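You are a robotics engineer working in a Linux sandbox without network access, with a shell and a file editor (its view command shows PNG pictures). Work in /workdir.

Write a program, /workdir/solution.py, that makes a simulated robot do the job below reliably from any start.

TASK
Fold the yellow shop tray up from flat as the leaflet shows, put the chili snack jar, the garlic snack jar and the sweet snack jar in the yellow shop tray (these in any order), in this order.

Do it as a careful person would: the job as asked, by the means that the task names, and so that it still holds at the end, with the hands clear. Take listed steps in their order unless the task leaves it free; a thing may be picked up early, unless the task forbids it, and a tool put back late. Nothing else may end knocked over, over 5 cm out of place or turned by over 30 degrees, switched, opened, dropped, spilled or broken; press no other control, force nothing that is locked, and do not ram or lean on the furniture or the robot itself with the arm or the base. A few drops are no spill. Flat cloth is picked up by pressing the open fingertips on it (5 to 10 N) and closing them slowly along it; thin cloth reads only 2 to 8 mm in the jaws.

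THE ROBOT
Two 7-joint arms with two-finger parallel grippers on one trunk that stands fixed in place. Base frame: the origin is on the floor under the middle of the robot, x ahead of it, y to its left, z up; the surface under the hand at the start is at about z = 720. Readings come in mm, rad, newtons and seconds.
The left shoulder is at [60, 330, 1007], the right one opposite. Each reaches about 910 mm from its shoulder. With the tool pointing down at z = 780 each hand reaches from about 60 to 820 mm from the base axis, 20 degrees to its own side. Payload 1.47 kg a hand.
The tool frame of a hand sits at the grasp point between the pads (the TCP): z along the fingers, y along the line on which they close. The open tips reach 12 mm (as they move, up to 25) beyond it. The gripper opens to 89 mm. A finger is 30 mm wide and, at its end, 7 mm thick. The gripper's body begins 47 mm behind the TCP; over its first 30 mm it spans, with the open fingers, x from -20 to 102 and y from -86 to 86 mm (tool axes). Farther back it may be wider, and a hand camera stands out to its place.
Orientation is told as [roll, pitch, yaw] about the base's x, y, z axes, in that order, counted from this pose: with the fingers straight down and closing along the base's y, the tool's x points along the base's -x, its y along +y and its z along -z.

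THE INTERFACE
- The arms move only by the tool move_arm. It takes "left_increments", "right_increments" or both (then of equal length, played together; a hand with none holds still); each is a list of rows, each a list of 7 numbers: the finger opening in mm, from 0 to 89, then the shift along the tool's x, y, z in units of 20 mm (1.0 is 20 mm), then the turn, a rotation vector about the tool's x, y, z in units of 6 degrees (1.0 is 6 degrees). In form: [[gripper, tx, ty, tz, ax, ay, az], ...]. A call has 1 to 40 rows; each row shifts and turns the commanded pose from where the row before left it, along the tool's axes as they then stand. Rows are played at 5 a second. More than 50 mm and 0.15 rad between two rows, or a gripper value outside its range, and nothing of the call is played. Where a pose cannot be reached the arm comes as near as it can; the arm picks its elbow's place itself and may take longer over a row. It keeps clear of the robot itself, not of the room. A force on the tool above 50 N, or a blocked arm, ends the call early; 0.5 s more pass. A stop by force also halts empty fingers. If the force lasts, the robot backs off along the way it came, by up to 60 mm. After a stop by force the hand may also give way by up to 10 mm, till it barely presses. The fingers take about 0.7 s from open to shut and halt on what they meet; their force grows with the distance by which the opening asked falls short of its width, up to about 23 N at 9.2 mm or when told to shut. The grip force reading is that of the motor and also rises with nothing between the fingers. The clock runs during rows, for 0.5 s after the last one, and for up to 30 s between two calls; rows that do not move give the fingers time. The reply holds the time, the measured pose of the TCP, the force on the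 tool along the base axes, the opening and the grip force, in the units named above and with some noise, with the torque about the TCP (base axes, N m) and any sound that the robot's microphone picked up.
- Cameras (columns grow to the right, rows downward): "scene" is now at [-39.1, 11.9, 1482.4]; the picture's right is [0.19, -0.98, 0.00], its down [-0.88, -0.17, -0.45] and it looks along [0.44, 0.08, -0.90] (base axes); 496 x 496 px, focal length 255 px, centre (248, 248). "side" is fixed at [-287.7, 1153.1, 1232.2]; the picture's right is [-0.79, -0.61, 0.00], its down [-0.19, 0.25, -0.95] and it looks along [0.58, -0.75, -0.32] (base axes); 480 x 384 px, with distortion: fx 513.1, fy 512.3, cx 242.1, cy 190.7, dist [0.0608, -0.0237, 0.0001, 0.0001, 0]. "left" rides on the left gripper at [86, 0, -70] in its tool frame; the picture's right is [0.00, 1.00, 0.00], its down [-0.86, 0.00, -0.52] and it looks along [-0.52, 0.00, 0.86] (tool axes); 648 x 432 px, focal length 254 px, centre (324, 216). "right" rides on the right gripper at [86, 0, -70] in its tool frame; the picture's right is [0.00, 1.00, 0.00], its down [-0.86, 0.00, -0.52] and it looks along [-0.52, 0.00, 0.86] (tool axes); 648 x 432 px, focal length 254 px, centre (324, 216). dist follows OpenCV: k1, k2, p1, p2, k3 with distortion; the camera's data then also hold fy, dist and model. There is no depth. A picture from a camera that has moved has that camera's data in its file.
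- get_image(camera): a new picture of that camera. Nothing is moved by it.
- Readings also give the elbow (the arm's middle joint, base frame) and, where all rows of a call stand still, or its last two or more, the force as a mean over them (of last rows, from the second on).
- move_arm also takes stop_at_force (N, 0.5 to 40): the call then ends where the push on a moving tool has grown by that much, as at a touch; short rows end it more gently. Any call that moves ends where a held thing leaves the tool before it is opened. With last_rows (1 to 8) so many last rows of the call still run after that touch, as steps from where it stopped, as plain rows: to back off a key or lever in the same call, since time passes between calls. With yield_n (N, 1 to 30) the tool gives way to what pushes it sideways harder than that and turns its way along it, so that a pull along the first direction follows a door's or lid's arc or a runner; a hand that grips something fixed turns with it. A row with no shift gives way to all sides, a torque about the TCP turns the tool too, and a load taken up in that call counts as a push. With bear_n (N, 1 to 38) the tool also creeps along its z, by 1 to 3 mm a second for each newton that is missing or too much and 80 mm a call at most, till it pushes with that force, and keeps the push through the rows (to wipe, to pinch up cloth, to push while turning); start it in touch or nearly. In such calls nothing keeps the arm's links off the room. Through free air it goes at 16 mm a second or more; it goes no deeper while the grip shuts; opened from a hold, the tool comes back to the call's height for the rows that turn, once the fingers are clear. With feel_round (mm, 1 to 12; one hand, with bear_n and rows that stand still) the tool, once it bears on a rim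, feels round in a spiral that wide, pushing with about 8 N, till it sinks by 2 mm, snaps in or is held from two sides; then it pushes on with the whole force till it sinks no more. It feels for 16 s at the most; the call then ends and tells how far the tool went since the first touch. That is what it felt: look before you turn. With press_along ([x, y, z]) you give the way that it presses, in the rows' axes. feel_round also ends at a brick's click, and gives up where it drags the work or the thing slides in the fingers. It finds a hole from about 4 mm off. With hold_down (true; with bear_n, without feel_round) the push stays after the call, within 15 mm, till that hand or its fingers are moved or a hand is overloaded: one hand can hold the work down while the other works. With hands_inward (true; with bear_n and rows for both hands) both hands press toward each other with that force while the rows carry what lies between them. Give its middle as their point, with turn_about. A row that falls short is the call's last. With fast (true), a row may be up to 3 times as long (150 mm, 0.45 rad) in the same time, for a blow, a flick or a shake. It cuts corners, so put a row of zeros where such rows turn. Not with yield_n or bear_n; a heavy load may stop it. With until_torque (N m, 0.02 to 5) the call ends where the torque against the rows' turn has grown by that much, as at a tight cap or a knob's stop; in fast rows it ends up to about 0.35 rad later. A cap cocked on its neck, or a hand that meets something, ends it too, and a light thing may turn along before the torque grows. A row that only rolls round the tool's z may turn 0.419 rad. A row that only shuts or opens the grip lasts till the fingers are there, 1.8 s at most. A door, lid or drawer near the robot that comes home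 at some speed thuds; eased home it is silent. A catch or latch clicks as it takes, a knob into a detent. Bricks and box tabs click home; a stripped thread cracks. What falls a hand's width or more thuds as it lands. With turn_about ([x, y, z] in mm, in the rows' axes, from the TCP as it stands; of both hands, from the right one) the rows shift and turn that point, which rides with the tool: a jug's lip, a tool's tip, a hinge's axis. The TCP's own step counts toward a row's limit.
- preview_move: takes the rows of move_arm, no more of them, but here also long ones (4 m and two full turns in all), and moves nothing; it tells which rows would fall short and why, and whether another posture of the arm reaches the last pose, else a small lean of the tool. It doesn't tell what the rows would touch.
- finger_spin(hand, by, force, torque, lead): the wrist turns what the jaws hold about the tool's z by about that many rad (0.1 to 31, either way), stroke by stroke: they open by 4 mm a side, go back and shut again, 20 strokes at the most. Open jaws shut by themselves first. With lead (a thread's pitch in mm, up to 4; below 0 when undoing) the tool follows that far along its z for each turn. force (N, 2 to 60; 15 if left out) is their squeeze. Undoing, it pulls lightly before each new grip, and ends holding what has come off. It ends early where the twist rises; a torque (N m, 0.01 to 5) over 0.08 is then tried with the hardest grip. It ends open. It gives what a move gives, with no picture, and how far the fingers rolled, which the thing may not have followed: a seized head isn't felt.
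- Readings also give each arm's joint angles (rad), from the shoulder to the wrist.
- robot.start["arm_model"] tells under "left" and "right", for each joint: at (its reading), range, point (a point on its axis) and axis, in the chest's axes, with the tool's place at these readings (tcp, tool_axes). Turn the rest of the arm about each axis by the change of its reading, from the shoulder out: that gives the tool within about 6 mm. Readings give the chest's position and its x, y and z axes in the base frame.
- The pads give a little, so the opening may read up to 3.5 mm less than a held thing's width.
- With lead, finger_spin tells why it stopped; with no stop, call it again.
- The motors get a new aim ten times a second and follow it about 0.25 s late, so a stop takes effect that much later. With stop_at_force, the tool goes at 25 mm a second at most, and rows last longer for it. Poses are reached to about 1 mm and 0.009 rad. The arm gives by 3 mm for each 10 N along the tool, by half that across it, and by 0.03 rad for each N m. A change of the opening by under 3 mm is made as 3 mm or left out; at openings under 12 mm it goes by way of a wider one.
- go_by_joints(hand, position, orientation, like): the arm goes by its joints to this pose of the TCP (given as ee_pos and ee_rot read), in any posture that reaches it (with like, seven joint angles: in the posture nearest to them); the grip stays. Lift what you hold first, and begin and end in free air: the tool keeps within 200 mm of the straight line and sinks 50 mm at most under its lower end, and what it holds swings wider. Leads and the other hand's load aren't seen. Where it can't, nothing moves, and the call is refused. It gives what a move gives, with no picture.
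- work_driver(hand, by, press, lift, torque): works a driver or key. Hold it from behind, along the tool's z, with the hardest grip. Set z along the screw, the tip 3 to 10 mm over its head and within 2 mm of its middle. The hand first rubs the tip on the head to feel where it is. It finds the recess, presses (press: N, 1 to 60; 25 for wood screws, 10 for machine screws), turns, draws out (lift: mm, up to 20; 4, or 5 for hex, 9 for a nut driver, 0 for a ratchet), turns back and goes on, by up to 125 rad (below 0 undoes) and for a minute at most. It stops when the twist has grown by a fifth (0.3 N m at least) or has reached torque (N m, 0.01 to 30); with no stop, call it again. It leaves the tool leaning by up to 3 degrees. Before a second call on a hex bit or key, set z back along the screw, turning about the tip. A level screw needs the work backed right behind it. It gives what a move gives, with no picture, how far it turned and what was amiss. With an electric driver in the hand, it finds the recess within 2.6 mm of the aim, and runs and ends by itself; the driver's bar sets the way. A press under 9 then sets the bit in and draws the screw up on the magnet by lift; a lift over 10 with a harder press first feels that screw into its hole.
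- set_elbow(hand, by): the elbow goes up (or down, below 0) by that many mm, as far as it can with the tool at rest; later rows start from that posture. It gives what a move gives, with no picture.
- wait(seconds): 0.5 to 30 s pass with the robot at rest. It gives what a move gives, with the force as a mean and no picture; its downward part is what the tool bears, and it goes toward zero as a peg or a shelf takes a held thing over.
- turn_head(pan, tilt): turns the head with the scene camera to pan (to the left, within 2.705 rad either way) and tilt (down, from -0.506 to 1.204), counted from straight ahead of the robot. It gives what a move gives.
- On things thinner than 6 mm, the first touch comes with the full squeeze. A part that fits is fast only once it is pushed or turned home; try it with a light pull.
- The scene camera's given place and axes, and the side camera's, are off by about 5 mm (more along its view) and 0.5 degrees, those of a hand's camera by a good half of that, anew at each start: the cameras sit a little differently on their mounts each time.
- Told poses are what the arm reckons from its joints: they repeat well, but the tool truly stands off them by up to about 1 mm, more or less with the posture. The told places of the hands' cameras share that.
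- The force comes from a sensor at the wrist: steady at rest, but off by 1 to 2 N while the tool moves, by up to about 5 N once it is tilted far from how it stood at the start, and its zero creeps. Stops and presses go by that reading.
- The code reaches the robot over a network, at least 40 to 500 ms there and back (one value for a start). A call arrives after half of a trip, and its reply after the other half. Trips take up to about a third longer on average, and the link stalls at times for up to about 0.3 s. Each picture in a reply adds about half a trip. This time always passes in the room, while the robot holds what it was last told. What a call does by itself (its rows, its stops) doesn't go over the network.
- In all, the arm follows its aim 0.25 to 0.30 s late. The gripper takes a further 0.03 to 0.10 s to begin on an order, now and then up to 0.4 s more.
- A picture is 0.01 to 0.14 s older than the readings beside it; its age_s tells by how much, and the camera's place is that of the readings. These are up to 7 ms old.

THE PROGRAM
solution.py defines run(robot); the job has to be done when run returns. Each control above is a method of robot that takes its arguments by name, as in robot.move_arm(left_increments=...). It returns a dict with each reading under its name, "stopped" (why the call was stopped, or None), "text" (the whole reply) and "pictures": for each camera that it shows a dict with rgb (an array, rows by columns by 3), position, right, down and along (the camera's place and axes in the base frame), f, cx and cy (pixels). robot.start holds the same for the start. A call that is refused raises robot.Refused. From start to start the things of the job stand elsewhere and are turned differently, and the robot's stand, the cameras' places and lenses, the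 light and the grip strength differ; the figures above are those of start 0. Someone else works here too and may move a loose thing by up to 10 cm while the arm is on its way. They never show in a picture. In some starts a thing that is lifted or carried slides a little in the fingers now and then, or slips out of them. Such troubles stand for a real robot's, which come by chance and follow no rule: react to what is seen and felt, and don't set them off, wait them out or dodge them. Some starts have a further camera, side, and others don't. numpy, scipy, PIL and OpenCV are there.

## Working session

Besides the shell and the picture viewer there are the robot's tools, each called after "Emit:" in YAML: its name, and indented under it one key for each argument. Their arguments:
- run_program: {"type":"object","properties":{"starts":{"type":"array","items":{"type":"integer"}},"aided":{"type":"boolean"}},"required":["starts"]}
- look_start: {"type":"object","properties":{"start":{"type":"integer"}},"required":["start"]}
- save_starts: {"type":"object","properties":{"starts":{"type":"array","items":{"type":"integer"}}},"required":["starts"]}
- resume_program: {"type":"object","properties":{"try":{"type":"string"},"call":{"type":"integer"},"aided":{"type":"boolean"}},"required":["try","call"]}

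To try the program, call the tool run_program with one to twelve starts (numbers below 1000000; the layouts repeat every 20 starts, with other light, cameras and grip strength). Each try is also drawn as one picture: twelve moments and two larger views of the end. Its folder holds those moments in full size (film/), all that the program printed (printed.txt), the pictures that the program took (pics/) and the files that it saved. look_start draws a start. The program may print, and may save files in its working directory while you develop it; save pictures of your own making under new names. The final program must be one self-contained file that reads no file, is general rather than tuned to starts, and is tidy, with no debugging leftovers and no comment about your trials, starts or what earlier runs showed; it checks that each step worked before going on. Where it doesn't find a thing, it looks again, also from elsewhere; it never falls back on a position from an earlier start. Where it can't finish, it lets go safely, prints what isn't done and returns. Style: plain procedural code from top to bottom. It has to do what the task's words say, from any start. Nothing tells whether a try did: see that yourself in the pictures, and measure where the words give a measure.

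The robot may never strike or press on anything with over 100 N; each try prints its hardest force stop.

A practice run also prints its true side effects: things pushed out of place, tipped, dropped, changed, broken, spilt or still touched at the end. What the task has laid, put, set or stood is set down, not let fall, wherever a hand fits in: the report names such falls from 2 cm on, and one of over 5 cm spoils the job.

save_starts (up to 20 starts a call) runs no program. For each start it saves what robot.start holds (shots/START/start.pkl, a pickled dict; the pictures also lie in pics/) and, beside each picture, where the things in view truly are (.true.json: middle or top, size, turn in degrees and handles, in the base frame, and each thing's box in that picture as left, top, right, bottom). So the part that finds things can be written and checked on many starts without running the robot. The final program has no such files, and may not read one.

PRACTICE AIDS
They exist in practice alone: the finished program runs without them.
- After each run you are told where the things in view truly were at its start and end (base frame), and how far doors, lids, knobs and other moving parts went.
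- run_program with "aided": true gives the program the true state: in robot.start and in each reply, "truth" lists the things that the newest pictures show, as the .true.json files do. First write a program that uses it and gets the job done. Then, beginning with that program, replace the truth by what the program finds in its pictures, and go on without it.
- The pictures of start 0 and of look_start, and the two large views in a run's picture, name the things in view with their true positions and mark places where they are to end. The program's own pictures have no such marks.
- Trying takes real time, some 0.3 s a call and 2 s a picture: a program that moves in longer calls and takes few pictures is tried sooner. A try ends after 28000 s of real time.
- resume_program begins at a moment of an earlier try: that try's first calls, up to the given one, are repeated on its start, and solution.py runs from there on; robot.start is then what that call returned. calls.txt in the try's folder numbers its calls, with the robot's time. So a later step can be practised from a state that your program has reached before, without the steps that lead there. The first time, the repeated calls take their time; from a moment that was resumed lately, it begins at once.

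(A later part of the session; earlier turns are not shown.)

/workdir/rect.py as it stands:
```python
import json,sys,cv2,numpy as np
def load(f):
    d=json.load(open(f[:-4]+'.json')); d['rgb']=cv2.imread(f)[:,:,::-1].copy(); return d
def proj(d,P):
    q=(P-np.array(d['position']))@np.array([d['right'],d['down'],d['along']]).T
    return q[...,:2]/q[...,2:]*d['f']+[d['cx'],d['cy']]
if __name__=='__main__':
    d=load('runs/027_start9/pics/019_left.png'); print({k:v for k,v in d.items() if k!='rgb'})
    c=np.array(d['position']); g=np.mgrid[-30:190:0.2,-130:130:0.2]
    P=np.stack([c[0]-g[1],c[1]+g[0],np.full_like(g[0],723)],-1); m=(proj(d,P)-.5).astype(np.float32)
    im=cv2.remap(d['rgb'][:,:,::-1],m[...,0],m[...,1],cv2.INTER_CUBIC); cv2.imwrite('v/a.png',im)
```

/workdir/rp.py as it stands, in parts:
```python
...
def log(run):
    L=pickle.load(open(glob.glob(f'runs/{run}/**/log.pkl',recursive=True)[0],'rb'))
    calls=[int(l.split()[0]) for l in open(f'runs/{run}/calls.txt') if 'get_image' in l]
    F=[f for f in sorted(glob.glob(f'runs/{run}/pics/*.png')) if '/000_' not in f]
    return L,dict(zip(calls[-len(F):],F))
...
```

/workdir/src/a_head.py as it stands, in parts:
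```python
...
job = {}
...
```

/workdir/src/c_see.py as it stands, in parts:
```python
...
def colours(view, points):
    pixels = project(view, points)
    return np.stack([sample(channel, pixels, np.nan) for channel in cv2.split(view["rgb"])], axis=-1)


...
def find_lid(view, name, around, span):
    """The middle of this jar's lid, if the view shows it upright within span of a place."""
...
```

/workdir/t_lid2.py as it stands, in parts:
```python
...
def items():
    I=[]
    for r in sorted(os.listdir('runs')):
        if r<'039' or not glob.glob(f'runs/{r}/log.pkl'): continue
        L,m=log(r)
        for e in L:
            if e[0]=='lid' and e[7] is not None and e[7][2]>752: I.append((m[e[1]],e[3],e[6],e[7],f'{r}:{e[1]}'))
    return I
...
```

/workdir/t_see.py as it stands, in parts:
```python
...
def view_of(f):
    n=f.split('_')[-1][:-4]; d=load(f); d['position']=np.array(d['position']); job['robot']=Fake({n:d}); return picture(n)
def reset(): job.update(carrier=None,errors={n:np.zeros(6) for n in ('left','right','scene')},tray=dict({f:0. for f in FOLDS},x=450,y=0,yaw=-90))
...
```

```bash
cd /workdir && cat src/d_fold.py
```

```text
# ---------------------------------------------------------------- holding the tray

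def stand_by(*hands):
    """Bring hands over their own ends of the tray; only there have they room to turn."""
    aims = {hand: at(hand, (140, -40, 120), camera_toward(-Y), job[hand][2]) for hand in hands}
    move_both({hand: [(aims[hand][0], None, None, 25)] for hand in hands})
    return {hand: swing(hand, aims[hand]) for hand in hands}


def take_stations():
    """Look at the tray from both ends, and put the elbows out so that the forearms can pass."""
    hover(lambda: stand_by(*HANDS), *HANDS)
    for hand in HANDS:
        position, orientation = (list(job["reply"][hand + key]) for key in ("_ee_pos", "_ee_rot"))
        job["reply"] = job["robot"].go_by_joints(hand=hand, position=position,
                                                 orientation=orientation, like=ELBOW_OUT[hand])
        settle(hand)


def press_direction(hand):
    """Down and a little toward the shoulder, since the arm gives outward under load."""
    return unit(np.append(0.38 * unit(SHOULDER[hand] - job[hand][0][:2]), -1))


def hold(hand, place, opening, newtons):
    """Pin the tray's floor to the table with both fingertips."""
    axes = camera_toward(-Y)
    for _ in range(3):
        take_stations()
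        hover(lambda: {hand: [at(hand, (*place, 110), axes, opening),
                              at(hand, (*place, 70), axes, opening)]}, OTHER[hand])
        move(hand, [at(hand, (*place, 5), axes, opening, step=15), STILL])
        settle(hand)
        free = force(hand)[2]
        move(hand, [STILL] * 9, bear_n=newtons, hold_down=True,
             press_along=(press_direction(hand) @ job[hand][1]).tolist())
        if force(hand)[2] - free > newtons / 2 and tip(hand)[2] < 7 and look(OTHER[hand]) < 8:
            return
        let_up(hand)
    raise Trouble("the tray could not be held down")


def let_up(hand):
    """Take the load off the fingertips, so that they drag nothing along, and lift them."""
    for _ in range(3):
        push = force(hand)
        if push[2] < 5:
            break
        back = press_direction(hand) @ frame(hand)[1] * (0.42 * push[2] + 1)
        move(hand, [shifted(hand, 0.35 * push * [1, 1, 0] - back, 4)])
    move(hand, [shifted(hand, 9 * Z, 3), STILL])
    settle(hand)
    rise(hand, 100)


def make_room(x, y, yaw):
    """Slide the blank by its left flap to where both hands can get at it from all sides."""
    hand, axes = "left", camera_toward(-X)
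    for _ in range(9):
        hover(lambda: {hand: swing(hand, at(hand, (165, 0, 85), axes, 89))}, hand)
        start = job["tray"]
        missing = np.subtract((x, y, yaw), [start[key] for key in PLACE])
        if np.hypot(*missing[:2]) < 10 and abs(missing[2]) < 3:
            return
        stroke = 1.3 * missing / max(1, np.hypot(*missing[:2]) / 55, abs(missing[2]) / 16)
        move(hand, [at(hand, (165, 0, 5), axes, 89, step=15), STILL])
        settle(hand)
        move(hand, [STILL] * 4, bear_n=10)
        height = job[hand][0][2] - tip_depth(89) - TABLE
        way = []
        for part in np.linspace(0, 1, int(max(np.hypot(*stroke[:2]) / 10, abs(stroke[2]) / 1.5)) + 3):
            # A move away from the jars comes before the turn that swings a flap toward them.
            done = stroke * [part, min(1, 2 * part) if stroke[1] > 0 else part, part]
            job["tray"] = {**start, **{key: start[key] + by for key, by in zip(PLACE, done)}}
            way.append(at(hand, (165, 0, height), axes, 89))
        move(hand, way + [STILL], bear_n=10)
        rise(hand, 85)
        job["tray"] = slide_to_cover([picture(hand)], job["tray"])
    raise Trouble("the blank could not be slid into the clear")


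def calibrate():
    """Learn how the cameras sit on their mounts, from the flat blank seen from several sides."""
    for _ in range(3):
        move_both(stand_by(*HANDS))
        views = []
        for place, side in (((175, 0, 90), -X), ((110, 0, 170), X), ((140, 0, 130), -Y)):
            move_both({hand: swing(hand, at(hand, place, camera_toward(side), 89)) + [STILL] * 2
                       for hand in HANDS})
            views += [picture(hand) for hand in HANDS]
        views.append(picture("scene"))
        tray, errors, share = fit(views, job["tray"], list(job["errors"]))
        if share > 0.75:
            job.update(tray=tray, errors=errors)
            return
        look(*HANDS)
    raise Trouble("the blank does not look the same from all sides")


# ---------------------------------------------------------------- folding

def get_under(hand, edge, outward, opening, newtons, bite):
    """Wedge the fingers' bevels under an edge that lies on the table, one after the other.

    Gives how much farther out than expected the edge was felt.
    """
    axes, across, half = camera_toward(-abs(outward)), np.cross(outward, Z), opening / 2 + 2
    first, second = [(sign * half * across - 15 * outward) @ axes for sign in (1, -1)]
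    axes = turn(across, 1) @ axes
    lead, roll = np.degrees(2 / half), turn(outward, -np.degrees(3.6 / half))
    start = edge + half * across + 7 * outward + 4 * Z
    move(hand, [at(hand, start, turn(Z, -lead) @ axes, opening, first, 20), STILL])
    settle(hand)
    touch_down(hand, 9, 1.5)
    table = tip(hand, first)[2]
    move(hand, [STILL] * 3 + [shifted(hand, 2.5 * Z, 1), STILL], bear_n=newtons,
         press_along=(-frame(hand)[1] @ outward @ job[hand][1]).tolist())
    job[hand] = measured(hand)[:1] + job[hand][1:]
    origin, base = frame(hand)
    felt = (job[hand][0] + job[hand][1] @ (first + tip_depth(opening) * Z) - origin) @ base
    one = np.append(felt[:2], table + 9.3) - bite * outward
    two = one - roll @ across * 2 * half
    follow = turn(Z, 1.2 * lead)
    move(hand, [at(hand, one, turn(Z, -lead) @ roll @ axes, opening, first, 2),
                at(hand, one, roll @ axes, opening, first, 1.5),
                at(hand, two, follow @ roll @ axes, opening, second, 1.5),
                at(hand, two, follow @ axes, opening, second, 3),
                at(hand, two, axes, opening, second, 2)])
    return (felt - edge) @ outward


def fold_wall(hand, u, pin):
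    """Fold this hand's long wall far over and keep it there a while, as it springs back."""
    axes, opening, crease = camera_toward(-Y), 44, ("wall", hand)

    def on_wall(angle):
        cos, sin = cos_sin(angle)
        radius, point = (53, (-15, 0, -8)) if angle <= 70 else (44, (-15, 0, 0))
        place = (u, -(WALL_CREASE + off + radius * cos + 1.5 * sin), 1.5 + radius * sin - 1.5 * cos)
        return at(hand, place, turn(X, np.clip(angle / 2 - 10, 0, 24) - 1) @ axes, opening, point, 6)

    for newtons in (10.5, 12, 9, 13, 11):
        hold(OTHER[hand], pin, 89, 36)
        move(hand, [at(hand, (140, -110, 90), axes, opening), at(hand, (u, -135, 70), axes, opening)])
        off = 0.0
        if job["tray"][crease] < 12:
            off = get_under(hand, np.array([u, -109.5, 0]), -Y, opening, newtons, 1.5)
        else:
            move(hand, [at(hand, (u, -135, 5), axes, opening, step=15)])
        move(hand, [on_wall(angle) for angle in (15, 20, 25, 30, *np.linspace(40, 135.5, 10))])
        job["robot"].wait(seconds=12)
        move(hand, [on_wall(angle) for angle in np.linspace(135.5, 50, 7)] + [STILL])
        rise(hand, 90)
        let_up(OTHER[hand])
        move_both(stand_by(*HANDS))
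        look(*HANDS, fold=crease)
        if job["tray"][crease] > 68:
            return
    raise Trouble("a long wall does not stay up")


def bend_ear(hand, side, farthest):
    """Sweep an ear inward with the shut fingers, well past square, as it springs back."""
    def on_ear(angle, height=None, step=9):
        cos, sin = cos_sin(angle)
        place = (np.array([EAR_CREASE, 60.5 * side, height or np.interp(angle, (90, 130), (18, 13))])
                 + (34 + max(0, angle - 110) / 6) * np.array([cos, -side * sin, 0])
                 + (1.5 + 13 * abs(sin) + 15 * abs(cos)) * np.array([sin, side * cos, 0]))
        return at(hand, place, camera_toward(-Y), 0, step=step)

    move(hand, [on_ear(-18, 75, 25), STILL, on_ear(-18, step=20)]
         + [on_ear(angle) for angle in np.linspace(0, farthest, 12)] + [STILL] * 10)
    move(hand, [on_ear(angle) for angle in np.linspace(farthest, 65, 5)] + [on_ear(65, 75, 25)])


def fold_ears(hand):
    hold(OTHER[hand], (70, -20), 30, 22)
    sides = (-1, 1)
    for farthest in (164, 166, 170):
        for side in sides:
            bend_ear(hand, side, farthest)
            job["tray"]["ear", hand, side] = 90
        move(hand, [at(hand, (115, 55, 95), camera_toward(-Y), 0), STILL])
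        look(hand)
        view = job["views"][0]
        job["tray"].update({("ear", hand, side): ear_angle(view, hand, side) for side in (-1, 1)})
        sides = [side for side in (-1, 1) if job["tray"]["ear", hand, side] < 82]
        if not sides:
            return
    if min(job["tray"]["ear", hand, side] for side in sides) < 70:
        raise Trouble("an ear does not stay folded in")


def raise_flap(hand):
    """Lift this hand's end flap off the table so that a finger fits under it."""
    axes, opening, crease = camera_toward(-X), 54, ("flap", hand, 0)

    def on_flap(angle, beyond=0):
        cos, sin = cos_sin(angle)
        radius = 112 + off - min(angle, 30) / 12 + beyond
        place = (108 + radius * cos + 1.5 * sin, 0, 1.5 + radius * sin - 1.5 * cos)
        return at(hand, place, axes, opening, (15, 0, -7), 8)

    for newtons in (4.5, 6, 3.5, 7):
        move(hand, [at(hand, (200, 0, 110), camera_toward(-Y), opening)])
        move(hand, swing(hand, at(hand, (243, 0, 100), axes, opening)))
        off = 0.0
        if job["tray"][crease] < 6:
            off = get_under(hand, 220 * X, X, opening, newtons, 0.8)
        else:
            move(hand, [at(hand, (243, 0, 5), axes, opening, step=15)])
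        move(hand, [on_flap(angle) for angle in (8, 15, 22, 30, 40, 50, 60, 70)] + [STILL] * 5)
        move(hand, [on_flap(angle) for angle in np.linspace(70, 25, 5)]
             + [on_flap(25, 15), at(hand, (250, 0, 130), axes, opening), STILL])
        settle(hand)
        move(hand, swing(hand, at(hand, (190, -30, 130), camera_toward(-Y), 0)) + [STILL])
        look(hand, fold=crease)
        if job["tray"][crease] > 16:
            return
    raise Trouble("an end flap does not come off the table")


def brace(hand):
    """Pull both long walls nearly upright by pressing on the tops of this end's ears.

    The other end rolls over only between walls that lean neither out nor in.
    """
    axes = camera_toward(X)
    move_both(stand_by(hand))
    hover(lambda: {hand: swing(hand, at(hand, (EAR_CREASE, 0, 100), axes, 89))}, *HANDS)
    move(hand, [at(hand, (EAR_CREASE, 0, 60), axes, 89)]
         + [at(hand, (EAR_CREASE, 0, height), axes, opening, step=1)
            for height, opening in ((54, 89), (53, 85), (52.5, 81), (52, 77), (51.2, 72))] + [STILL] * 3)


def roll_flap(hand):
    """Stand the end wall up, roll it in over the ears and pinch its tabs up to their slots."""
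    axes = camera_toward(-Y)

    def inner_finger(u, w, opening, step=8):
        return at(hand, (u + opening / 2, 0, w), axes, opening, step=step)

    def on_edge(angle, twist=0):
        cos, sin = cos_sin(angle)
        place = (123 + 111 * cos, 0, 111 * sin - 13)
        return at(hand, place, turn(Z, twist) @ camera_toward(-X), 0, step=8)

    # The flap's edge would jam under the sloping backs of the fingers, so their sides raise it.
    low = min(35, 110 * cos_sin(job["tray"]["flap", hand, 0])[1] - 18)
    move(hand, swing(hand, at(hand, (243, 0, 110), camera_toward(-X), 0))
         + [at(hand, (243, 0, low), camera_toward(-X), 0, step=20)]
         + [on_edge(angle) for angle in (28, 35, 45, 55, 65)] + [on_edge(75, 15), on_edge(80, 50)]
         + [inner_finger(133 - opening / 4.5, 96.5, opening) for opening in (0, 18, 30, 42, 54)])
    move(hand, [inner_finger(117 + 46 * cos, 49 + 46 * sin, 54)
                for cos, sin in map(cos_sin, (105, 115, 130, 140, 150, 160))])
    move(hand, [inner_finger(*stage, 4) for stage in ((64, 52, 54), (68, 38, 48), (72, 26, 40), (72, 14, 40))])
    move(hand, [inner_finger(*stage, 4) for stage in ((76, 8, 36), (82, 7.5, 29), (87, 7.5, 23))] + [STILL])
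    move(hand, [inner_finger(91, 8, 19, 2), inner_finger(95, 8, 15, 2), STILL, STILL])


def lock_flap(hand):
    """Pinch the doubled wall at its foot, then press on its top until the tabs click home."""
    axes, clicks = camera_toward(-Y), job["clicks"]
    for u in (101, 102.5, 99.5):
        move(hand, [at(hand, (104.7, 0, 8.5), axes, job[hand][2], step=12), STILL,
                    (None, None, 0, 25), STILL, (None, None, 30, 25), STILL])
        rise(hand, 75)
        move(hand, [at(hand, (u, 0, 75), axes, 0), STILL, STILL, at(hand, (u, 0, 61), axes, 0, step=8)])
        touch_down(hand, 12, 10, 1.5)
        rise(hand, 75)
        if job["clicks"] > clicks:
            return True
        move(hand, [at(hand, (102, 0, 75), axes, 36), STILL])
    return False


def close_end(hand):
    roll_flap(hand)
    if not lock_flap(hand):
        raise Trouble("the tabs of an end wall do not click in")
    job["tray"].update({fold: 88 for fold in FOLDS if fold[0] == "wall" or fold[1] == hand})


def fold_tray():
    fold_wall("left", -20, (100, -46))
    fold_wall("right", 60, (25, -36))
    fold_ears("left")
    let_up("right")
    fold_ears("right")
    raise_flap("right")
    let_up("left")
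    brace("left")
    close_end("right")
    let_up("left")
    hold("right", (55, -20), 30, 24)
    raise_flap("left")
    close_end("left")
    let_up("right")
    take_stations()
```

```bash
cd /workdir && cat src/e_jars.py src/z_aid.py && cat t_lid2.py && cat dev/x_jars.py && cat ed.py pv.py
```

```text
# ---------------------------------------------------------------- the jars

def survey():
    """With the hands aside, find the tray and the jars by the head's camera."""
    park(*HANDS)
    jars, tray_view = {}, None
    for pan, tilt in HEAD_POSES:
        view = head_picture(pan, tilt)
        tray, _, share = search_tray([view])
        if tray_view is None and share > 0.55:
            job["tray"], tray_view = tray, view
        for name in JARS:
            if jars.get(name) is None:
                jars[name] = find_lid(view, name, np.array([480, -100]), 300)
        if tray_view is not None and all(lid is not None for lid in jars.values()):
            job["jars"] = jars
            return tray_view
    raise Trouble("the tray and the three jars are not all to be seen")


def spot(u):
    """Where the lid of a jar is that stands in the tray at u, counted toward the right."""
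    origin, base = frame("right")
    return origin + base @ (u, 2, CARD + JAR_HEIGHT)


def reach(hand, point):
    return np.linalg.norm(point[:2] - SHOULDER[hand])


def choose_grip(hand, name):
    """Axes and opening for taking a jar, with the fingers clear of other jars and of the walls.

    Where there is a choice, the hand's camera keeps to the robot's side, away from the leaflet.
    """
    lid = job["jars"][name]
    if reach(hand, lid) > REACH + 10:
        return camera_toward(unit(np.append(lid[:2] - SHOULDER[hand], 0))), 80
    origin, base = frame(hand)

    def room(grip):
        axes, opening = grip
        fingers = lid + [(x, side * (opening / 2 + y), 0) for x in (-15, 0, 15)
                         for y in (0, 6, 12, 18) for side in (-1, 1)] @ axes.T
        walls = (abs((fingers - origin) @ base)[:, :2] - (EAR_CREASE, WALL_CREASE)).max(1)
        return min(12, abs(walls).min() - CARD,
                   *(np.linalg.norm(fingers - job["jars"][other], axis=1).min() - JAR_RADIUS
                     for other in JARS if other != name))

    return max(((turn(Z, yaw if hand == "left" else -yaw) @ DOWN, opening)
                for opening in (80, 62) for yaw in range(15, 195, 15)), key=room)


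def over_jar(hand, name):
    axes, opening = choose_grip(hand, name)
    move(hand, swing(hand, aim_for(hand, job["jars"][name] + 45 * Z, axes, opening)) + [STILL])
    return axes, opening


def sight_jar(hand, name):
    """Find a jar anew, from close by or else by the head's camera; tell by how many mm it lay off."""
    before = job["jars"][name]
    lid = find_lid(picture(hand), name, before, 130)
    for pan, tilt in HEAD_POSES:
        if lid is None:
            park(*HANDS)
            lid = find_lid(head_picture(pan, tilt), name, before, 300)
    if lid is None:
        raise Trouble(f"the {name} jar is not to be seen standing")
    job["jars"][name] = lid
    return np.linalg.norm(lid - before)


def release(hand):
    job["carrier"] = None
    move(hand, [(None, None, max(66, job[hand][2]), 25), STILL])
    rise(hand, 120)


def take_jar(hand, name):
    """Grip a jar by its sides; tell whether it is in the fingers."""
    lid = job["jars"][name]
    axes, opening = over_jar(hand, name)
    move(hand, [aim_for(hand, lid + 14 * Z, axes, opening, step=15)])
    move(hand, [aim_for(hand, lid, axes, opening, lid_point(opening), 5), STILL], stop_at_force=6)
    if not job["reply"]["stopped"]:
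        move(hand, [(None, None, 0, 25), STILL])
        if abs(job["reply"][hand + "_width"] - 2 * JAR_RADIUS) < 6:
            job["carrier"] = hand
            return True
    release(hand)
    return False


def lid_point(opening):
    """Where the top of a jar is in the grip, counted from between the tips."""
    return -(tip_depth(opening) + 15) * Z


def stand_jar(hand, name, u):
    """Carry the jar that is held over the tray and lower it at u until it stands on the floor."""
    grip = job[hand][1]

    def over(place):
        wanted = frame(hand)[1] @ camera_toward(-X)[:, 1]
        twist = np.degrees(np.arctan2(np.cross(grip[:, 1], wanted)[2], grip[:, 1] @ wanted))
        return swing(hand, aim_for(hand, spot(place) + LIFT * Z, turn(Z, twist) @ grip, 0, lid_point(0), 18))

    for _ in range(3):
        rise(hand, LIFT + 32)
        # From here the camera sees the tray's right end past the jar.
        hover(lambda: {hand: over(160 if hand == "right" else 59)}, hand)
        move(hand, over(u) + [STILL])
        height = tip(hand)[2]
        if not touch_down(hand, LIFT - 14, 4, 5):
            touch_down(hand, 24, 3, 1.5)
        if job["reply"]["stopped"] and height - tip(hand)[2] > LIFT - 36:
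            return
    raise Trouble(f"the {name} jar meets something before the tray's floor")


def in_place(name, u):
    return np.linalg.norm(job["jars"][name] - spot(u)) < 8


def place_jar(name, u):
    for _ in range(12):
        lid = job["jars"][name]
        hand = "right" if reach("right", spot(u)) < REACH and reach("right", lid) < reach("left", lid) else "left"
        park(OTHER[hand])
        over_jar(hand, name)
        if sight_jar(hand, name) < 12 and not in_place(name, u) and take_jar(hand, name):
            try:
                stand_jar(hand, name, u)
            except Slip:
                print(f"The {name} jar slipped out of the fingers.")
            job["jars"][name] = np.append(measured(hand)[0][:2], lid[2])
            release(hand)
            sight_jar(hand, name)
        if in_place(name, u):
            return
    raise Trouble(f"the {name} jar could not be stood in the tray")


def overview():
    """With the hands aside, look at the jars by the head's camera; tell which ones it shows."""
    park(*HANDS)
    view = head_picture(*HEAD_POSES[0])
    lids = {name: find_lid(view, name, job["jars"][name], 130) for name in JARS}
    lids = {name: lid for name, lid in lids.items() if lid is not None}
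    job["jars"].update(lids)
    return list(lids)


def fill_tray():
    overview()
    spots = dict(zip(sorted(JARS, key=lambda name: reach("left", job["jars"][name])), (-59, 0, 59)))
    unsure = list(spots)
    for _ in range(2):
        for name in unsure:
            place_jar(name, spots[name])
        hover(lambda: stand_by(*HANDS), *HANDS)
        seen = overview()
        unsure = [name for name, u in spots.items() if name not in seen or not in_place(name, u)]
        if not unsure:
            return


def run(robot):
    job.update(robot=robot, reply=robot.start, clicks=0, carrier=None,
               errors={camera: np.zeros(6) for camera in (*HANDS, "scene")},
               tray=dict(dict.fromkeys(FOLDS, 0.0), x=450.0, y=0.0, yaw=-90.0))
    for hand in HANDS:
        job[hand] = measured(hand) + (89,)
    view = survey()
    make_room(max(table_front(view) + 143, 370), np.mean([lid[1] for lid in job["jars"].values()]) + 345, -88)
    calibrate()
    fold_tray()
    fill_tray()




# ================= development hooks
import sys, time, pickle, traceback
np.set_printoptions(precision=1, suppress=True, linewidth=220)
NAMES = {'back wall':('wall','left'),'front wall':('wall','right'),'left back ear':('ear','left',-1),'left front ear':('ear','left',1),'right front ear':('ear','right',-1),'right back ear':('ear','right',1)}
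for _h in HANDS:
    for _k,_n in enumerate(('outer wall','wall top','inner wall')): NAMES[_h+' '+_n]=('flap',_h,_k)
PIV={'':(0,0),'back wall':(0,56.5),'front wall':(0,-56.5),'left outer wall':(-108.2,0),'right outer wall':(108.2,0)}
D={'T':{},'n':0,'log':[]}
def short(k): return k[0][0]+k[1][0].upper()+(str(k[2]) if len(k)>2 else '')
def balls(p,R,g):
    B=np.array([[0,s*y,z,r] for s in (1,-1) for y,z,r in ((g/2+5,0,18),(38+g*.31,-50,24),(16,-85,40))]+[[0,0,-135,42],[0,0,-190,42],[0,0,-250,45],[84,0,-75,28],[65,0,-125,25]],float)
    return p+B[:,:3]@R.T,B[:,3]
def caller(): return '>'.join(f.name for f in traceback.extract_stack() if f.name in globals() and f.name not in ('run','move','move_both','caller','fold_tray','wrap','picture'))
def swivel(r,h):
    s=np.append(SHOULDER[h],1007); w=np.array(r[h+'_ee_pos'])+[0,0,247]; w[:2]-=76*unit(w[:2]-s[:2]); d=unit(w-s); l=unit(np.cross(Z,d)); e=np.array(r[h+'_elbow'])-s
    return np.degrees(np.arctan2(e@l,e@np.cross(d,l)))*(1 if h=='left' else -1)
class Spy:
    def __init__(s,r): s.r=r; s.start=r.start; s.Refused=r.Refused
    def __getattr__(s,name):
        def call(**k):
            r=getattr(s.r,name)(**k); D['n']+=1; D['t']=r.get('time',D.get('t',0))
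            if name=='get_image':
                D['T'].update({t['name']:t for t in r.get('truth',[])}); r['pictures'][k['camera']]['call']=D['n']
            if name=='go_by_joints': print('   j',D['n'],r['time'],k['hand'],np.round(r[k['hand']+'_joint angles'],2).tolist(),'sw %.0f'%swivel(r,k['hand']),r['stopped'])
            if name=='move_arm':
                D['T']={}; job['reply']=r
                ex=[l[:230] for l in r['text'].split('\n') if not l.startswith(('left_','right_','time','chest','head','stops so far','left joints','right joints')) and 'as much as was asked' not in l]
                (a,p),(b,q)=[balls(*measured(h),r[h+'_width']) for h in HANDS]; m=(np.linalg.norm(a[:,None]-b,axis=2)-p[:,None]-q).min()
                print('   m',D['n'],r['time'],caller(),*['%s %s F%s g%.0f s%.0f'%(h[0],tip(h,(0,0,tip_depth(r[h+'_width'])-tip_depth(job[h][2]))),force(h),r[h+'_width'],swivel(r,h)) for h in HANDS if h+'_increments' in k],'CLOSE %.0f'%m if m<8 else '')
                if ex: print('NOTE',D['n'],caller(),ex)
            return r
        return call
def true_place():
    A=[];B=[]
    for n,t in D['T'].items():
        if n.startswith('yellow') and n[17:] in PIV: A.append(PIV[n[17:]]); B.append(t.get('pivot',t['centre'])[:2])
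    if len(A)<2: return None
    A=np.array(A,float);B=np.array(B,float); ang=np.degrees(np.angle((((B-B.mean(0))@[1,1j])*((A-A.mean(0))@[1,-1j])).sum()))
    return np.r_[B.mean(0)-turn(Z,ang)[:2,:2]@A.mean(0),ang]
def wrap(name,after):
    f=globals()[name]
    def g(*a,**k):
        r=f(*a,**k); after(r,*a,**k); return r
    globals()[name]=g
def after_fit(r,views,tray,cameras=()):
    p=true_place(); t=r[0]; e=np.array([t[k] for k in PLACE]); tr={NAMES[n[17:]]:x['now'] for n,x in D['T'].items() if n[17:] in NAMES}
    print('FIT',D['n'],caller(),''.join(v['name'][0] for v in views),'%.2f'%r[2],e,'err %s'%(e-p) if p is not None else '',' '.join('%s %.0f'%(short(k),t[k])+('/%.0f'%tr[k] if k in tr else '') for k in FOLDS if t[k]>3 or tr.get(k,0)>3))
    if len(views)>5: print('CAL',r[1])
    D['log'].append(('fit',[(v['call'],v['name']) for v in views],dict(tray),dict(job['errors']),p,tr))
wrap('fit',after_fit)
def after_ear(r,view,hand,side):
    print('EAR',D['n'],hand,side,r,[x['now'] for n,x in D['T'].items() if NAMES.get(n[17:])==('ear',hand,side)]); D['log'].append(('ear',view['call'],hand,side,dict(job['tray']),dict(job['errors'])))
wrap('ear_angle',after_ear)
def after_lid(r,view,name,around,span):
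    t=D['T'].get(name+' snack jar',{}).get('centre'); print('LID',D['n'],view['name'],name,'%.1f'%job.get('score',0),r,t); D['log'].append(('lid',view['call'],view['name'],name,around,span,dict(job['errors']),t))
wrap('find_lid',after_lid)
for _f in ('fold_wall','fold_ears','raise_flap','brace','close_end','place_jar'):
    def _w(f=globals()[_f],n=_f):
        def g(*a,**k):
            print('STEP',D['n'],D.get('t'),n,a); D['log'].append(('job',D['n'],pickle.dumps({k:v for k,v in job.items() if k not in ('robot','reply','views')}))); return f(*a,**k)
        return g
    globals()[_f]=_w()
real_run=run
def run(robot):
    out=sys.stdout; sys.stdout=open('trace.txt','w')
    try: real_run(Spy(robot))
    except Trouble as e: print('TROUBLE',e)
    except Exception: print('TROUBLE',traceback.format_exc().replace('\n',' | ')[-600:])
    finally:
        pickle.dump(D['log'],open('log.pkl','wb')); print('END',D['n'],D['t'],job['clicks']); sys.stdout.close(); sys.stdout=out
    print(''.join(l for l in open('trace.txt') if l.startswith(('TROUBLE','END','Not','Done'))))
from rp import *
import os
from multiprocessing import Pool
def items():
    I=[]
    for r in sorted(os.listdir('runs')):
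        if r<'039' or not glob.glob(f'runs/{r}/log.pkl'): continue
        L,m=log(r)
        for e in L:
            if e[0]=='lid' and e[7] is not None and e[7][2]>752: I.append((m[e[1]],e[3],e[6],e[7],f'{r}:{e[1]}'))
    return I
def one(it):
    f,name,err,t,tag=it; reset(); job['errors']=err; v=view_of(f); head=v['name']=='scene'
    c=np.array([t[0]+1.7,t[1]-1.3,790.]); span=300 if head else 130
    r=find_lid(v,name,c,span); s=job['score']; b=job['best']; d=np.linalg.norm(b[:2]-t[:2])
    import t_see; real=t_see.lid_scores
    t_see.lid_scores=lambda view,name,centres,margin: real(view,name,centres,margin)*(np.linalg.norm(centres[:,:2]-t[:2],axis=1)>25)
    find_lid(v,name,c,span); t_see.lid_scores=real
    return ('head' if head else 'hand',name,tag,s,d,job['score'],job['best'][:2].round().tolist())
if __name__=='__main__':
    R=Pool(4).map(one,items())
    for cam in ('hand','head'):
        for n in JARS:
            A=[r for r in R if r[:2]==(cam,n)]; ok=[r for r in A if r[4]<(6 if cam=='hand' else 22)]
            print(cam,n,len(A),'true',np.percentile([r[3] for r in ok],[0,10,50]),'err',np.percentile([r[4] for r in ok],[50,100]),'false',np.percentile([r[5] for r in A],[50,90,100]))
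            print('    low',[(r[2],round(r[3],1)) for r in sorted(ok,key=lambda r:r[3])[:2]],'hi',[(r[2],round(r[5],1),r[6]) for r in sorted(A,key=lambda r:-r[5])[:2]],'wrong',[(r[2],round(r[3],1),round(r[4])) for r in A if r not in ok][:6])
# jars only: move each jar on to the bare table and then on to the flat blank
def fold_tray():
    overview()
    for k,name in enumerate(JARS):
        hand='right'; over_jar(hand,name)
        for _ in range(4):
            if sight_jar(hand,name)<12 and take_jar(hand,name):
                try:
                    rise(hand,120); move(hand,[(job[hand][0]+[-25,-100,0],None,None,18),STILL])
                    touch_down(hand,70,4,5) or touch_down(hand,30,3,1.5)
                except Slip: print('SLIP',name)
                job["jars"][name] = np.append(measured(hand)[0][:2], 791); release(hand); sight_jar(hand,name); break
            over_jar(hand,name)
def make_room(*a): pass
def sub(f,a,b,n=1):
    f='/workdir/src/'+f; s=open(f).read(); assert s.count(a)>=1,(f,a); assert n==0 or s.count(a)==n,(f,a,s.count(a)); open(f,'w').write(s.replace(a,b))
import sys,subprocess
from rp import log
# pv.py out cols scale run:call,call ...
F=[]
for a in sys.argv[4:]:
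    r,c=a.split(':'); m=log(r)[1]; F+=[m[int(x)] for x in c.split(',')]
subprocess.run(['python3','mos.py',*sys.argv[1:4],*F])
```

```bash
cd /workdir && cat rp.py t_see.py mos.py | head -120; nproc; time python3 t_lid2.py
```

```text
from t_see import *
def log(run):
    L=pickle.load(open(glob.glob(f'runs/{run}/**/log.pkl',recursive=True)[0],'rb'))
    calls=[int(l.split()[0]) for l in open(f'runs/{run}/calls.txt') if 'get_image' in l]
    F=[f for f in sorted(glob.glob(f'runs/{run}/pics/*.png')) if '/000_' not in f]
    return L,dict(zip(calls[-len(F):],F))
def show(t): return {k if isinstance(k,str) else ''.join(str(x)[0] for x in k):round(float(a),1) for k,a in t.items() if a}
import time,pickle,json,sys,glob
for f in ('a_head','b_move','c_see'): exec(open(f'/workdir/src/{f}.py').read())
from tt import truth
from rect import load
np.set_printoptions(precision=2,suppress=True,linewidth=200)
class Fake:
    def __init__(s,p): s.p=p
    def get_image(s,camera): return {'pictures':s.p}
def view_of(f):
    n=f.split('_')[-1][:-4]; d=load(f); d['position']=np.array(d['position']); job['robot']=Fake({n:d}); return picture(n)
def reset(): job.update(carrier=None,errors={n:np.zeros(6) for n in ('left','right','scene')},tray=dict({f:0. for f in FOLDS},x=450,y=0,yaw=-90))
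def draw(view,tray,errors,out):
    im=np.uint8(view['rgb'][:,:,::-1]).copy(); im=cv2.resize(im,None,fx=2,fy=2)
    parts=panels(tray); m,n=outline(view,parts,errors); p=m@corner_pixels(view,parts,errors); o,h=edges_near(view,p,n,3)
    for q,a,b in zip(p,o,h): cv2.circle(im,tuple(np.int32(q*2+1)),2,(255,128,0) if b else (255,0,255) if np.isnan(a) else (0,255,0) if abs(a)<1 else (255,255,255),-1)
    cv2.imwrite(out,im)
if __name__=='__main__':
  for s in range(20):
    reset(); d=pickle.load(open(f'shots/{s}/start.pkl','rb')); job['robot']=Fake(d['pictures']); t0=time.time()
    v=picture('scene'); tray,err,q=search_tray([v]); t=truth(s)['yellow shop tray']
    print(s,np.array([tray['x'],tray['y'],tray['yaw']])-[*t['centre'][:2],t['yaw']],'%.2f'%q,'%.1fs'%(time.time()-t0),end=' | '); t0=time.time()
    V=[v,picture('left'),picture('right')]; tray,err,q=fit(V,tray,['scene','left','right'])
    print(np.array([tray['x'],tray['y'],tray['yaw']])-[*t['centre'][:2],t['yaw']],'%.2f'%q,'%.1fs'%(time.time()-t0),err['left'])
    if s==9: draw(V[1],tray,err,'v/a.png')
import sys,cv2,numpy as np,glob
# mos.py out cols scale files...
out,cols,sc=sys.argv[1],int(sys.argv[2]),float(sys.argv[3]); fs=sys.argv[4:]
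ims=[]
for f in fs:
    im=cv2.resize(cv2.imread(f),None,fx=sc,fy=sc,interpolation=cv2.INTER_CUBIC if sc>1 else cv2.INTER_AREA); cv2.putText(im,f.split('/')[-1][:-4],(3,14),0,.5,(255,255,0),1); ims.append(im)
H=max(i.shape[0] for i in ims);W=max(i.shape[1] for i in ims)
rows=(len(ims)+cols-1)//cols; M=np.zeros((rows*H,cols*W,3),np.uint8)
for k,i in enumerate(ims): M[k//cols*H:k//cols*H+i.shape[0],k%cols*W:k%cols*W+i.shape[1]]=i
cv2.imwrite(out,M)
2
hand chili 37 true [2.55 2.83 4.8 ] err [0.99 5.49] false [0.72 1.06 1.25]
    low [('041_start18:100', np.float32(2.5)), ('041_start10:37', np.float32(2.6))] hi [('040_start15:307', np.float32(1.2), [349.0, 46.0]), ('040_start15:359', np.float32(1.2), [352.0, 40.0])] wrong [('041_start1:124', np.float32(2.8), 6), ('041_start18:81', np.float32(0.6), 107), ('041_start18:87', np.float32(3.6), 6)]
hand garlic 31 true [ 5.72  6.47 11.33] err [1.63 4.78] false [1.97 2.82 3.19]
    low [('041_start13:43', np.float32(5.7)), ('041_start3:43', np.float32(6.0))] hi [('041_start4:109', np.float32(3.2), [679.0, 135.0]), ('040_start15:271', np.float32(2.9), [302.0, 75.0])] wrong [('041_start1:99', np.float32(9.0), 10)]
hand sweet 35 true [2.95 3.91 6.11] err [2.18 5.36] false [0.14 0.22 0.29]
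    low [('041_start18:115', np.float32(2.9)), ('040_start2:241', np.float32(3.2))] hi [('041_start17:90', np.float32(0.3), [376.0, -244.0]), ('041_start4:77', np.float32(0.3), [376.0, -239.0])] wrong [('041_start5:87', np.float32(6.9), 6)]
head chili 58 true [2.24 3.27 3.94] err [ 5.77 18.89] false [2.77 3.4  3.69]
    low [('041_start1:145', np.float32(2.2)), ('041_start3:41', np.float32(2.5))] hi [('041_start13:41', np.float32(3.7), [456.0, -36.0]), ('041_start5:20', np.float32(3.6), [522.0, -339.0])] wrong [('041_start13:41', np.float32(3.7), 251), ('041_start17:41', np.float32(2.9), 144), ('041_start4:37', np.float32(3.1), 141), ('041_start4:75', np.float32(3.2), 140), ('041_start4:137', np.float32(2.8), 172)]
head garlic 65 true [ 7.44  9.49 14.94] err [ 3.28 13.85] false [5.16 6.55 7.11]
    low [('041_start4:43', np.float32(7.4)), ('041_start4:137', np.float32(7.8))] hi [('041_start10:4', np.float32(7.1), [674.0, -110.0]), ('041_start10:47', np.float32(7.1), [662.0, -103.0])] wrong []
head sweet 33 true [2.2  2.33 3.44] err [ 6.53 16.27] false [0.62 1.32 1.8 ]
    low [('041_start1:145', np.float32(2.2)), ('041_start13:20', np.float32(2.2))] hi [('041_start3:79', np.float32(1.8), [385.0, -322.0]), ('041_start18:79', np.float32(1.4), [284.0, -298.0])] wrong []
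real	1m48.592s
user	3m15.155s
sys	0m15.043s
```

```bash
cd /workdir && python3 pv.py v/a.png 3 1.3 041_start13:41 041_start4:37,137 041_start5:20 041_start1:145 041_start18:81
```

```text
(no output)
```

View /workdir/v/a.png

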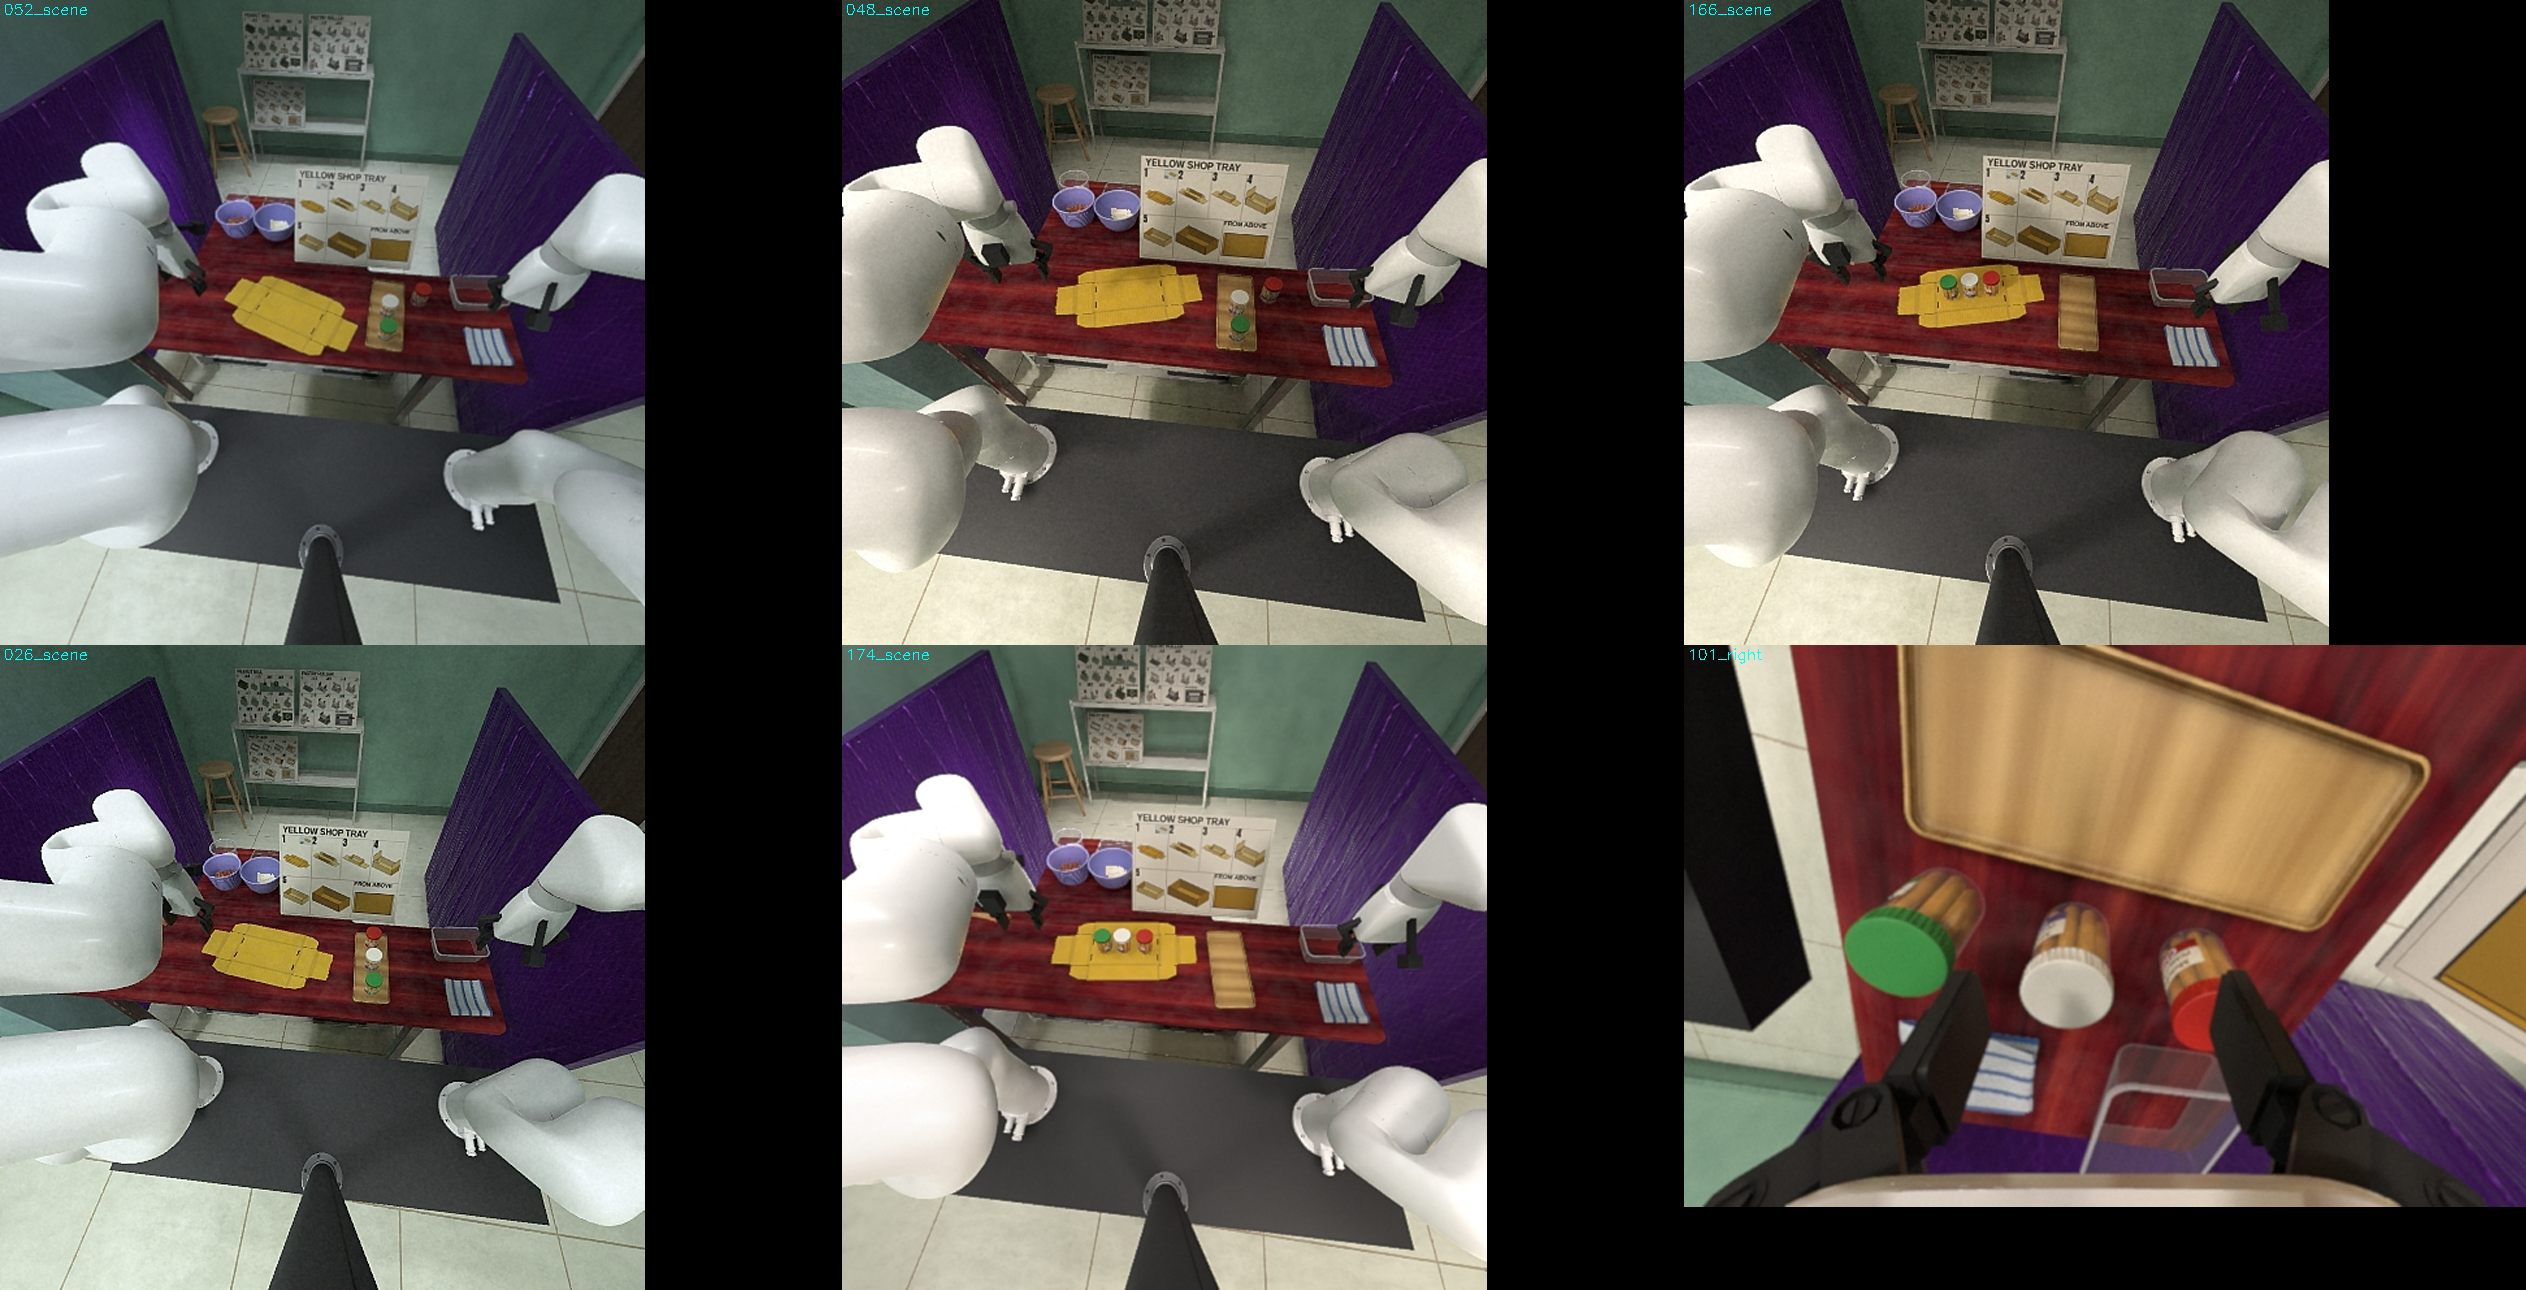

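```bash
cd /workdir && cat > t_col.py <<'E'
from t_lid2 import *
R=[]
for f,name,err,t,tag in items():
    if name!='chili': continue
    reset(); job['errors']=err; v=view_of(f); head=v['name']=='scene'
    c=np.array([t[0]+1.7,t[1]-1.3,790.]); find_lid(v,name,c,18); b=job['best']
    P=b+[(r*np.cos(a),r*np.sin(a),0) for r in (5,12) for a in np.arange(0,6.28,.5)]
    lid=np.nanmean(colours(v,P),0); rgb=v['rgb']; red=(rgb[...,0]>1.9*rgb[...,1])&(rgb[...,0]>1.6*rgb[...,2])&(rgb[...,0]>40)
    T=cv2.blur(rgb,(5,5))[red]; tab=np.median(T,0)
    h=lambda c:np.log((c[...,1]+10)/(c[...,2]+10)); s=lambda c:np.log((c[...,0]+10)/(c[...,2]+10))
    R.append((head,tag,lid,tab,h(lid)-h(tab),np.percentile(h(T),95)-h(tab),s(lid)-s(tab),np.percentile(s(T),95)-s(tab),lid[0]/tab[0],np.percentile(T[:,0],95)/tab[0]))
for r in sorted(R,key=lambda r:r[0])[::3]: print(*r[:2],r[2].round(),r[3].round(),np.array(r[4:]))
E
python3 t_col.py
```

```text
False 040_start15:274 [155.  38.  28.] [106.  36.  35.] [0.22 0.2  0.53 0.21 1.46 1.38]
False 040_start15:310 [157.  41.  30.] [86. 29. 28.] [0.2  0.19 0.51 0.27 1.84 1.57]
False 040_start15:331 [190.  51.  39.] [105.  38.  36.] [0.2  0.19 0.51 0.27 1.82 1.56]
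False 040_start15:352 [169.  44.  33.] [92. 32. 31.] [0.2  0.19 0.51 0.27 1.83 1.57]
False 040_start15:373 [176.  47.  35.] [96. 34. 33.] [0.2  0.18 0.51 0.27 1.83 1.56]
False 041_start1:124 [135.  33.  26.] [85. 28. 29.] [0.21 0.19 0.5  0.23 1.58 1.52]
False 041_start10:37 [101.  35.  29.] [84. 31. 33.] [0.19 0.17 0.27 0.22 1.21 1.48]
False 041_start17:22 [91. 30. 24.] [67. 23. 24.] [0.18 0.18 0.27 0.22 1.36 1.66]
False 041_start18:37 [148.  36.  29.] [90. 29. 30.] [0.2  0.17 0.5  0.22 1.65 1.55]
False 041_start18:100 [91. 37. 31.] [96. 33. 35.] [0.17 0.19 0.03 0.18 0.95 1.39]
False 041_start3:37 [120.  34.  29.] [82. 30. 33.] [0.19 0.16 0.45 0.24 1.46 1.54]
False 041_start4:112 [94. 27. 21.] [71. 24. 25.] [0.2  0.18 0.39 0.24 1.33 1.71]
False 041_start5:37 [112.  32.  26.] [77. 28. 29.] [0.19 0.16 0.42 0.22 1.45 1.6 ]
True 040_start11:4 [159.  43.  37.] [81. 27. 31.] [0.19 0.18 0.47 0.16 1.98 1.34]
True 040_start15:321 [201.  62.  50.] [97. 35. 33.] [0.16 0.15 0.36 0.16 2.08 1.33]
True 040_start15:342 [201.  63.  50.] [96. 34. 33.] [0.16 0.15 0.35 0.16 2.08 1.33]
True 040_start15:363 [201.  63.  50.] [97. 35. 33.] [0.16 0.15 0.35 0.16 2.08 1.33]
True 040_start2:4 [162.  43.  34.] [99. 35. 36.] [0.21 0.24 0.5  0.17 1.64 1.35]
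True 041_start1:37 [154.  39.  31.] [88. 30. 32.] [0.2  0.2  0.52 0.18 1.75 1.34]
True 041_start10:4 [156.  45.  35.] [80. 28. 29.] [0.21 0.22 0.45 0.17 1.94 1.29]
True 041_start10:41 [134.  37.  29.] [78. 27. 27.] [0.19 0.23 0.45 0.17 1.71 1.29]
True 041_start13:20 [117.  37.  31.] [74. 26. 29.] [0.22 0.23 0.37 0.16 1.58 1.35]
True 041_start17:4 [182.  53.  44.] [96. 35. 37.] [0.2  0.18 0.44 0.17 1.9  1.31]
True 041_start17:41 [129.  37.  31.] [85. 30. 32.] [0.21 0.22 0.42 0.17 1.53 1.33]
True 041_start18:20 [177.  44.  35.] [93. 31. 33.] [0.22 0.19 0.54 0.16 1.91 1.33]
True 041_start18:79 [169.  40.  32.] [92. 31. 33.] [0.22 0.21 0.59 0.16 1.83 1.34]
True 041_start18:167 [165.  44.  37.] [78. 25. 26.] [0.18 0.21 0.43 0.15 2.12 1.35]
True 041_start3:26 [127.  35.  29.] [88. 30. 33.] [0.21 0.19 0.42 0.16 1.44 1.33]
True 041_start4:4 [172.  43.  33.] [93. 31. 32.] [0.22 0.19 0.54 0.16 1.85 1.35]
True 041_start4:75 [111.  27.  20.] [87. 29. 29.] [0.22 0.23 0.49 0.18 1.28 1.35]
True 041_start5:4 [161.  46.  38.] [84. 31. 33.] [0.21 0.18 0.48 0.16 1.93 1.33]
True 041_start5:41 [126.  33.  26.] [76. 27. 29.] [0.21 0.22 0.54 0.17 1.66 1.38]
```

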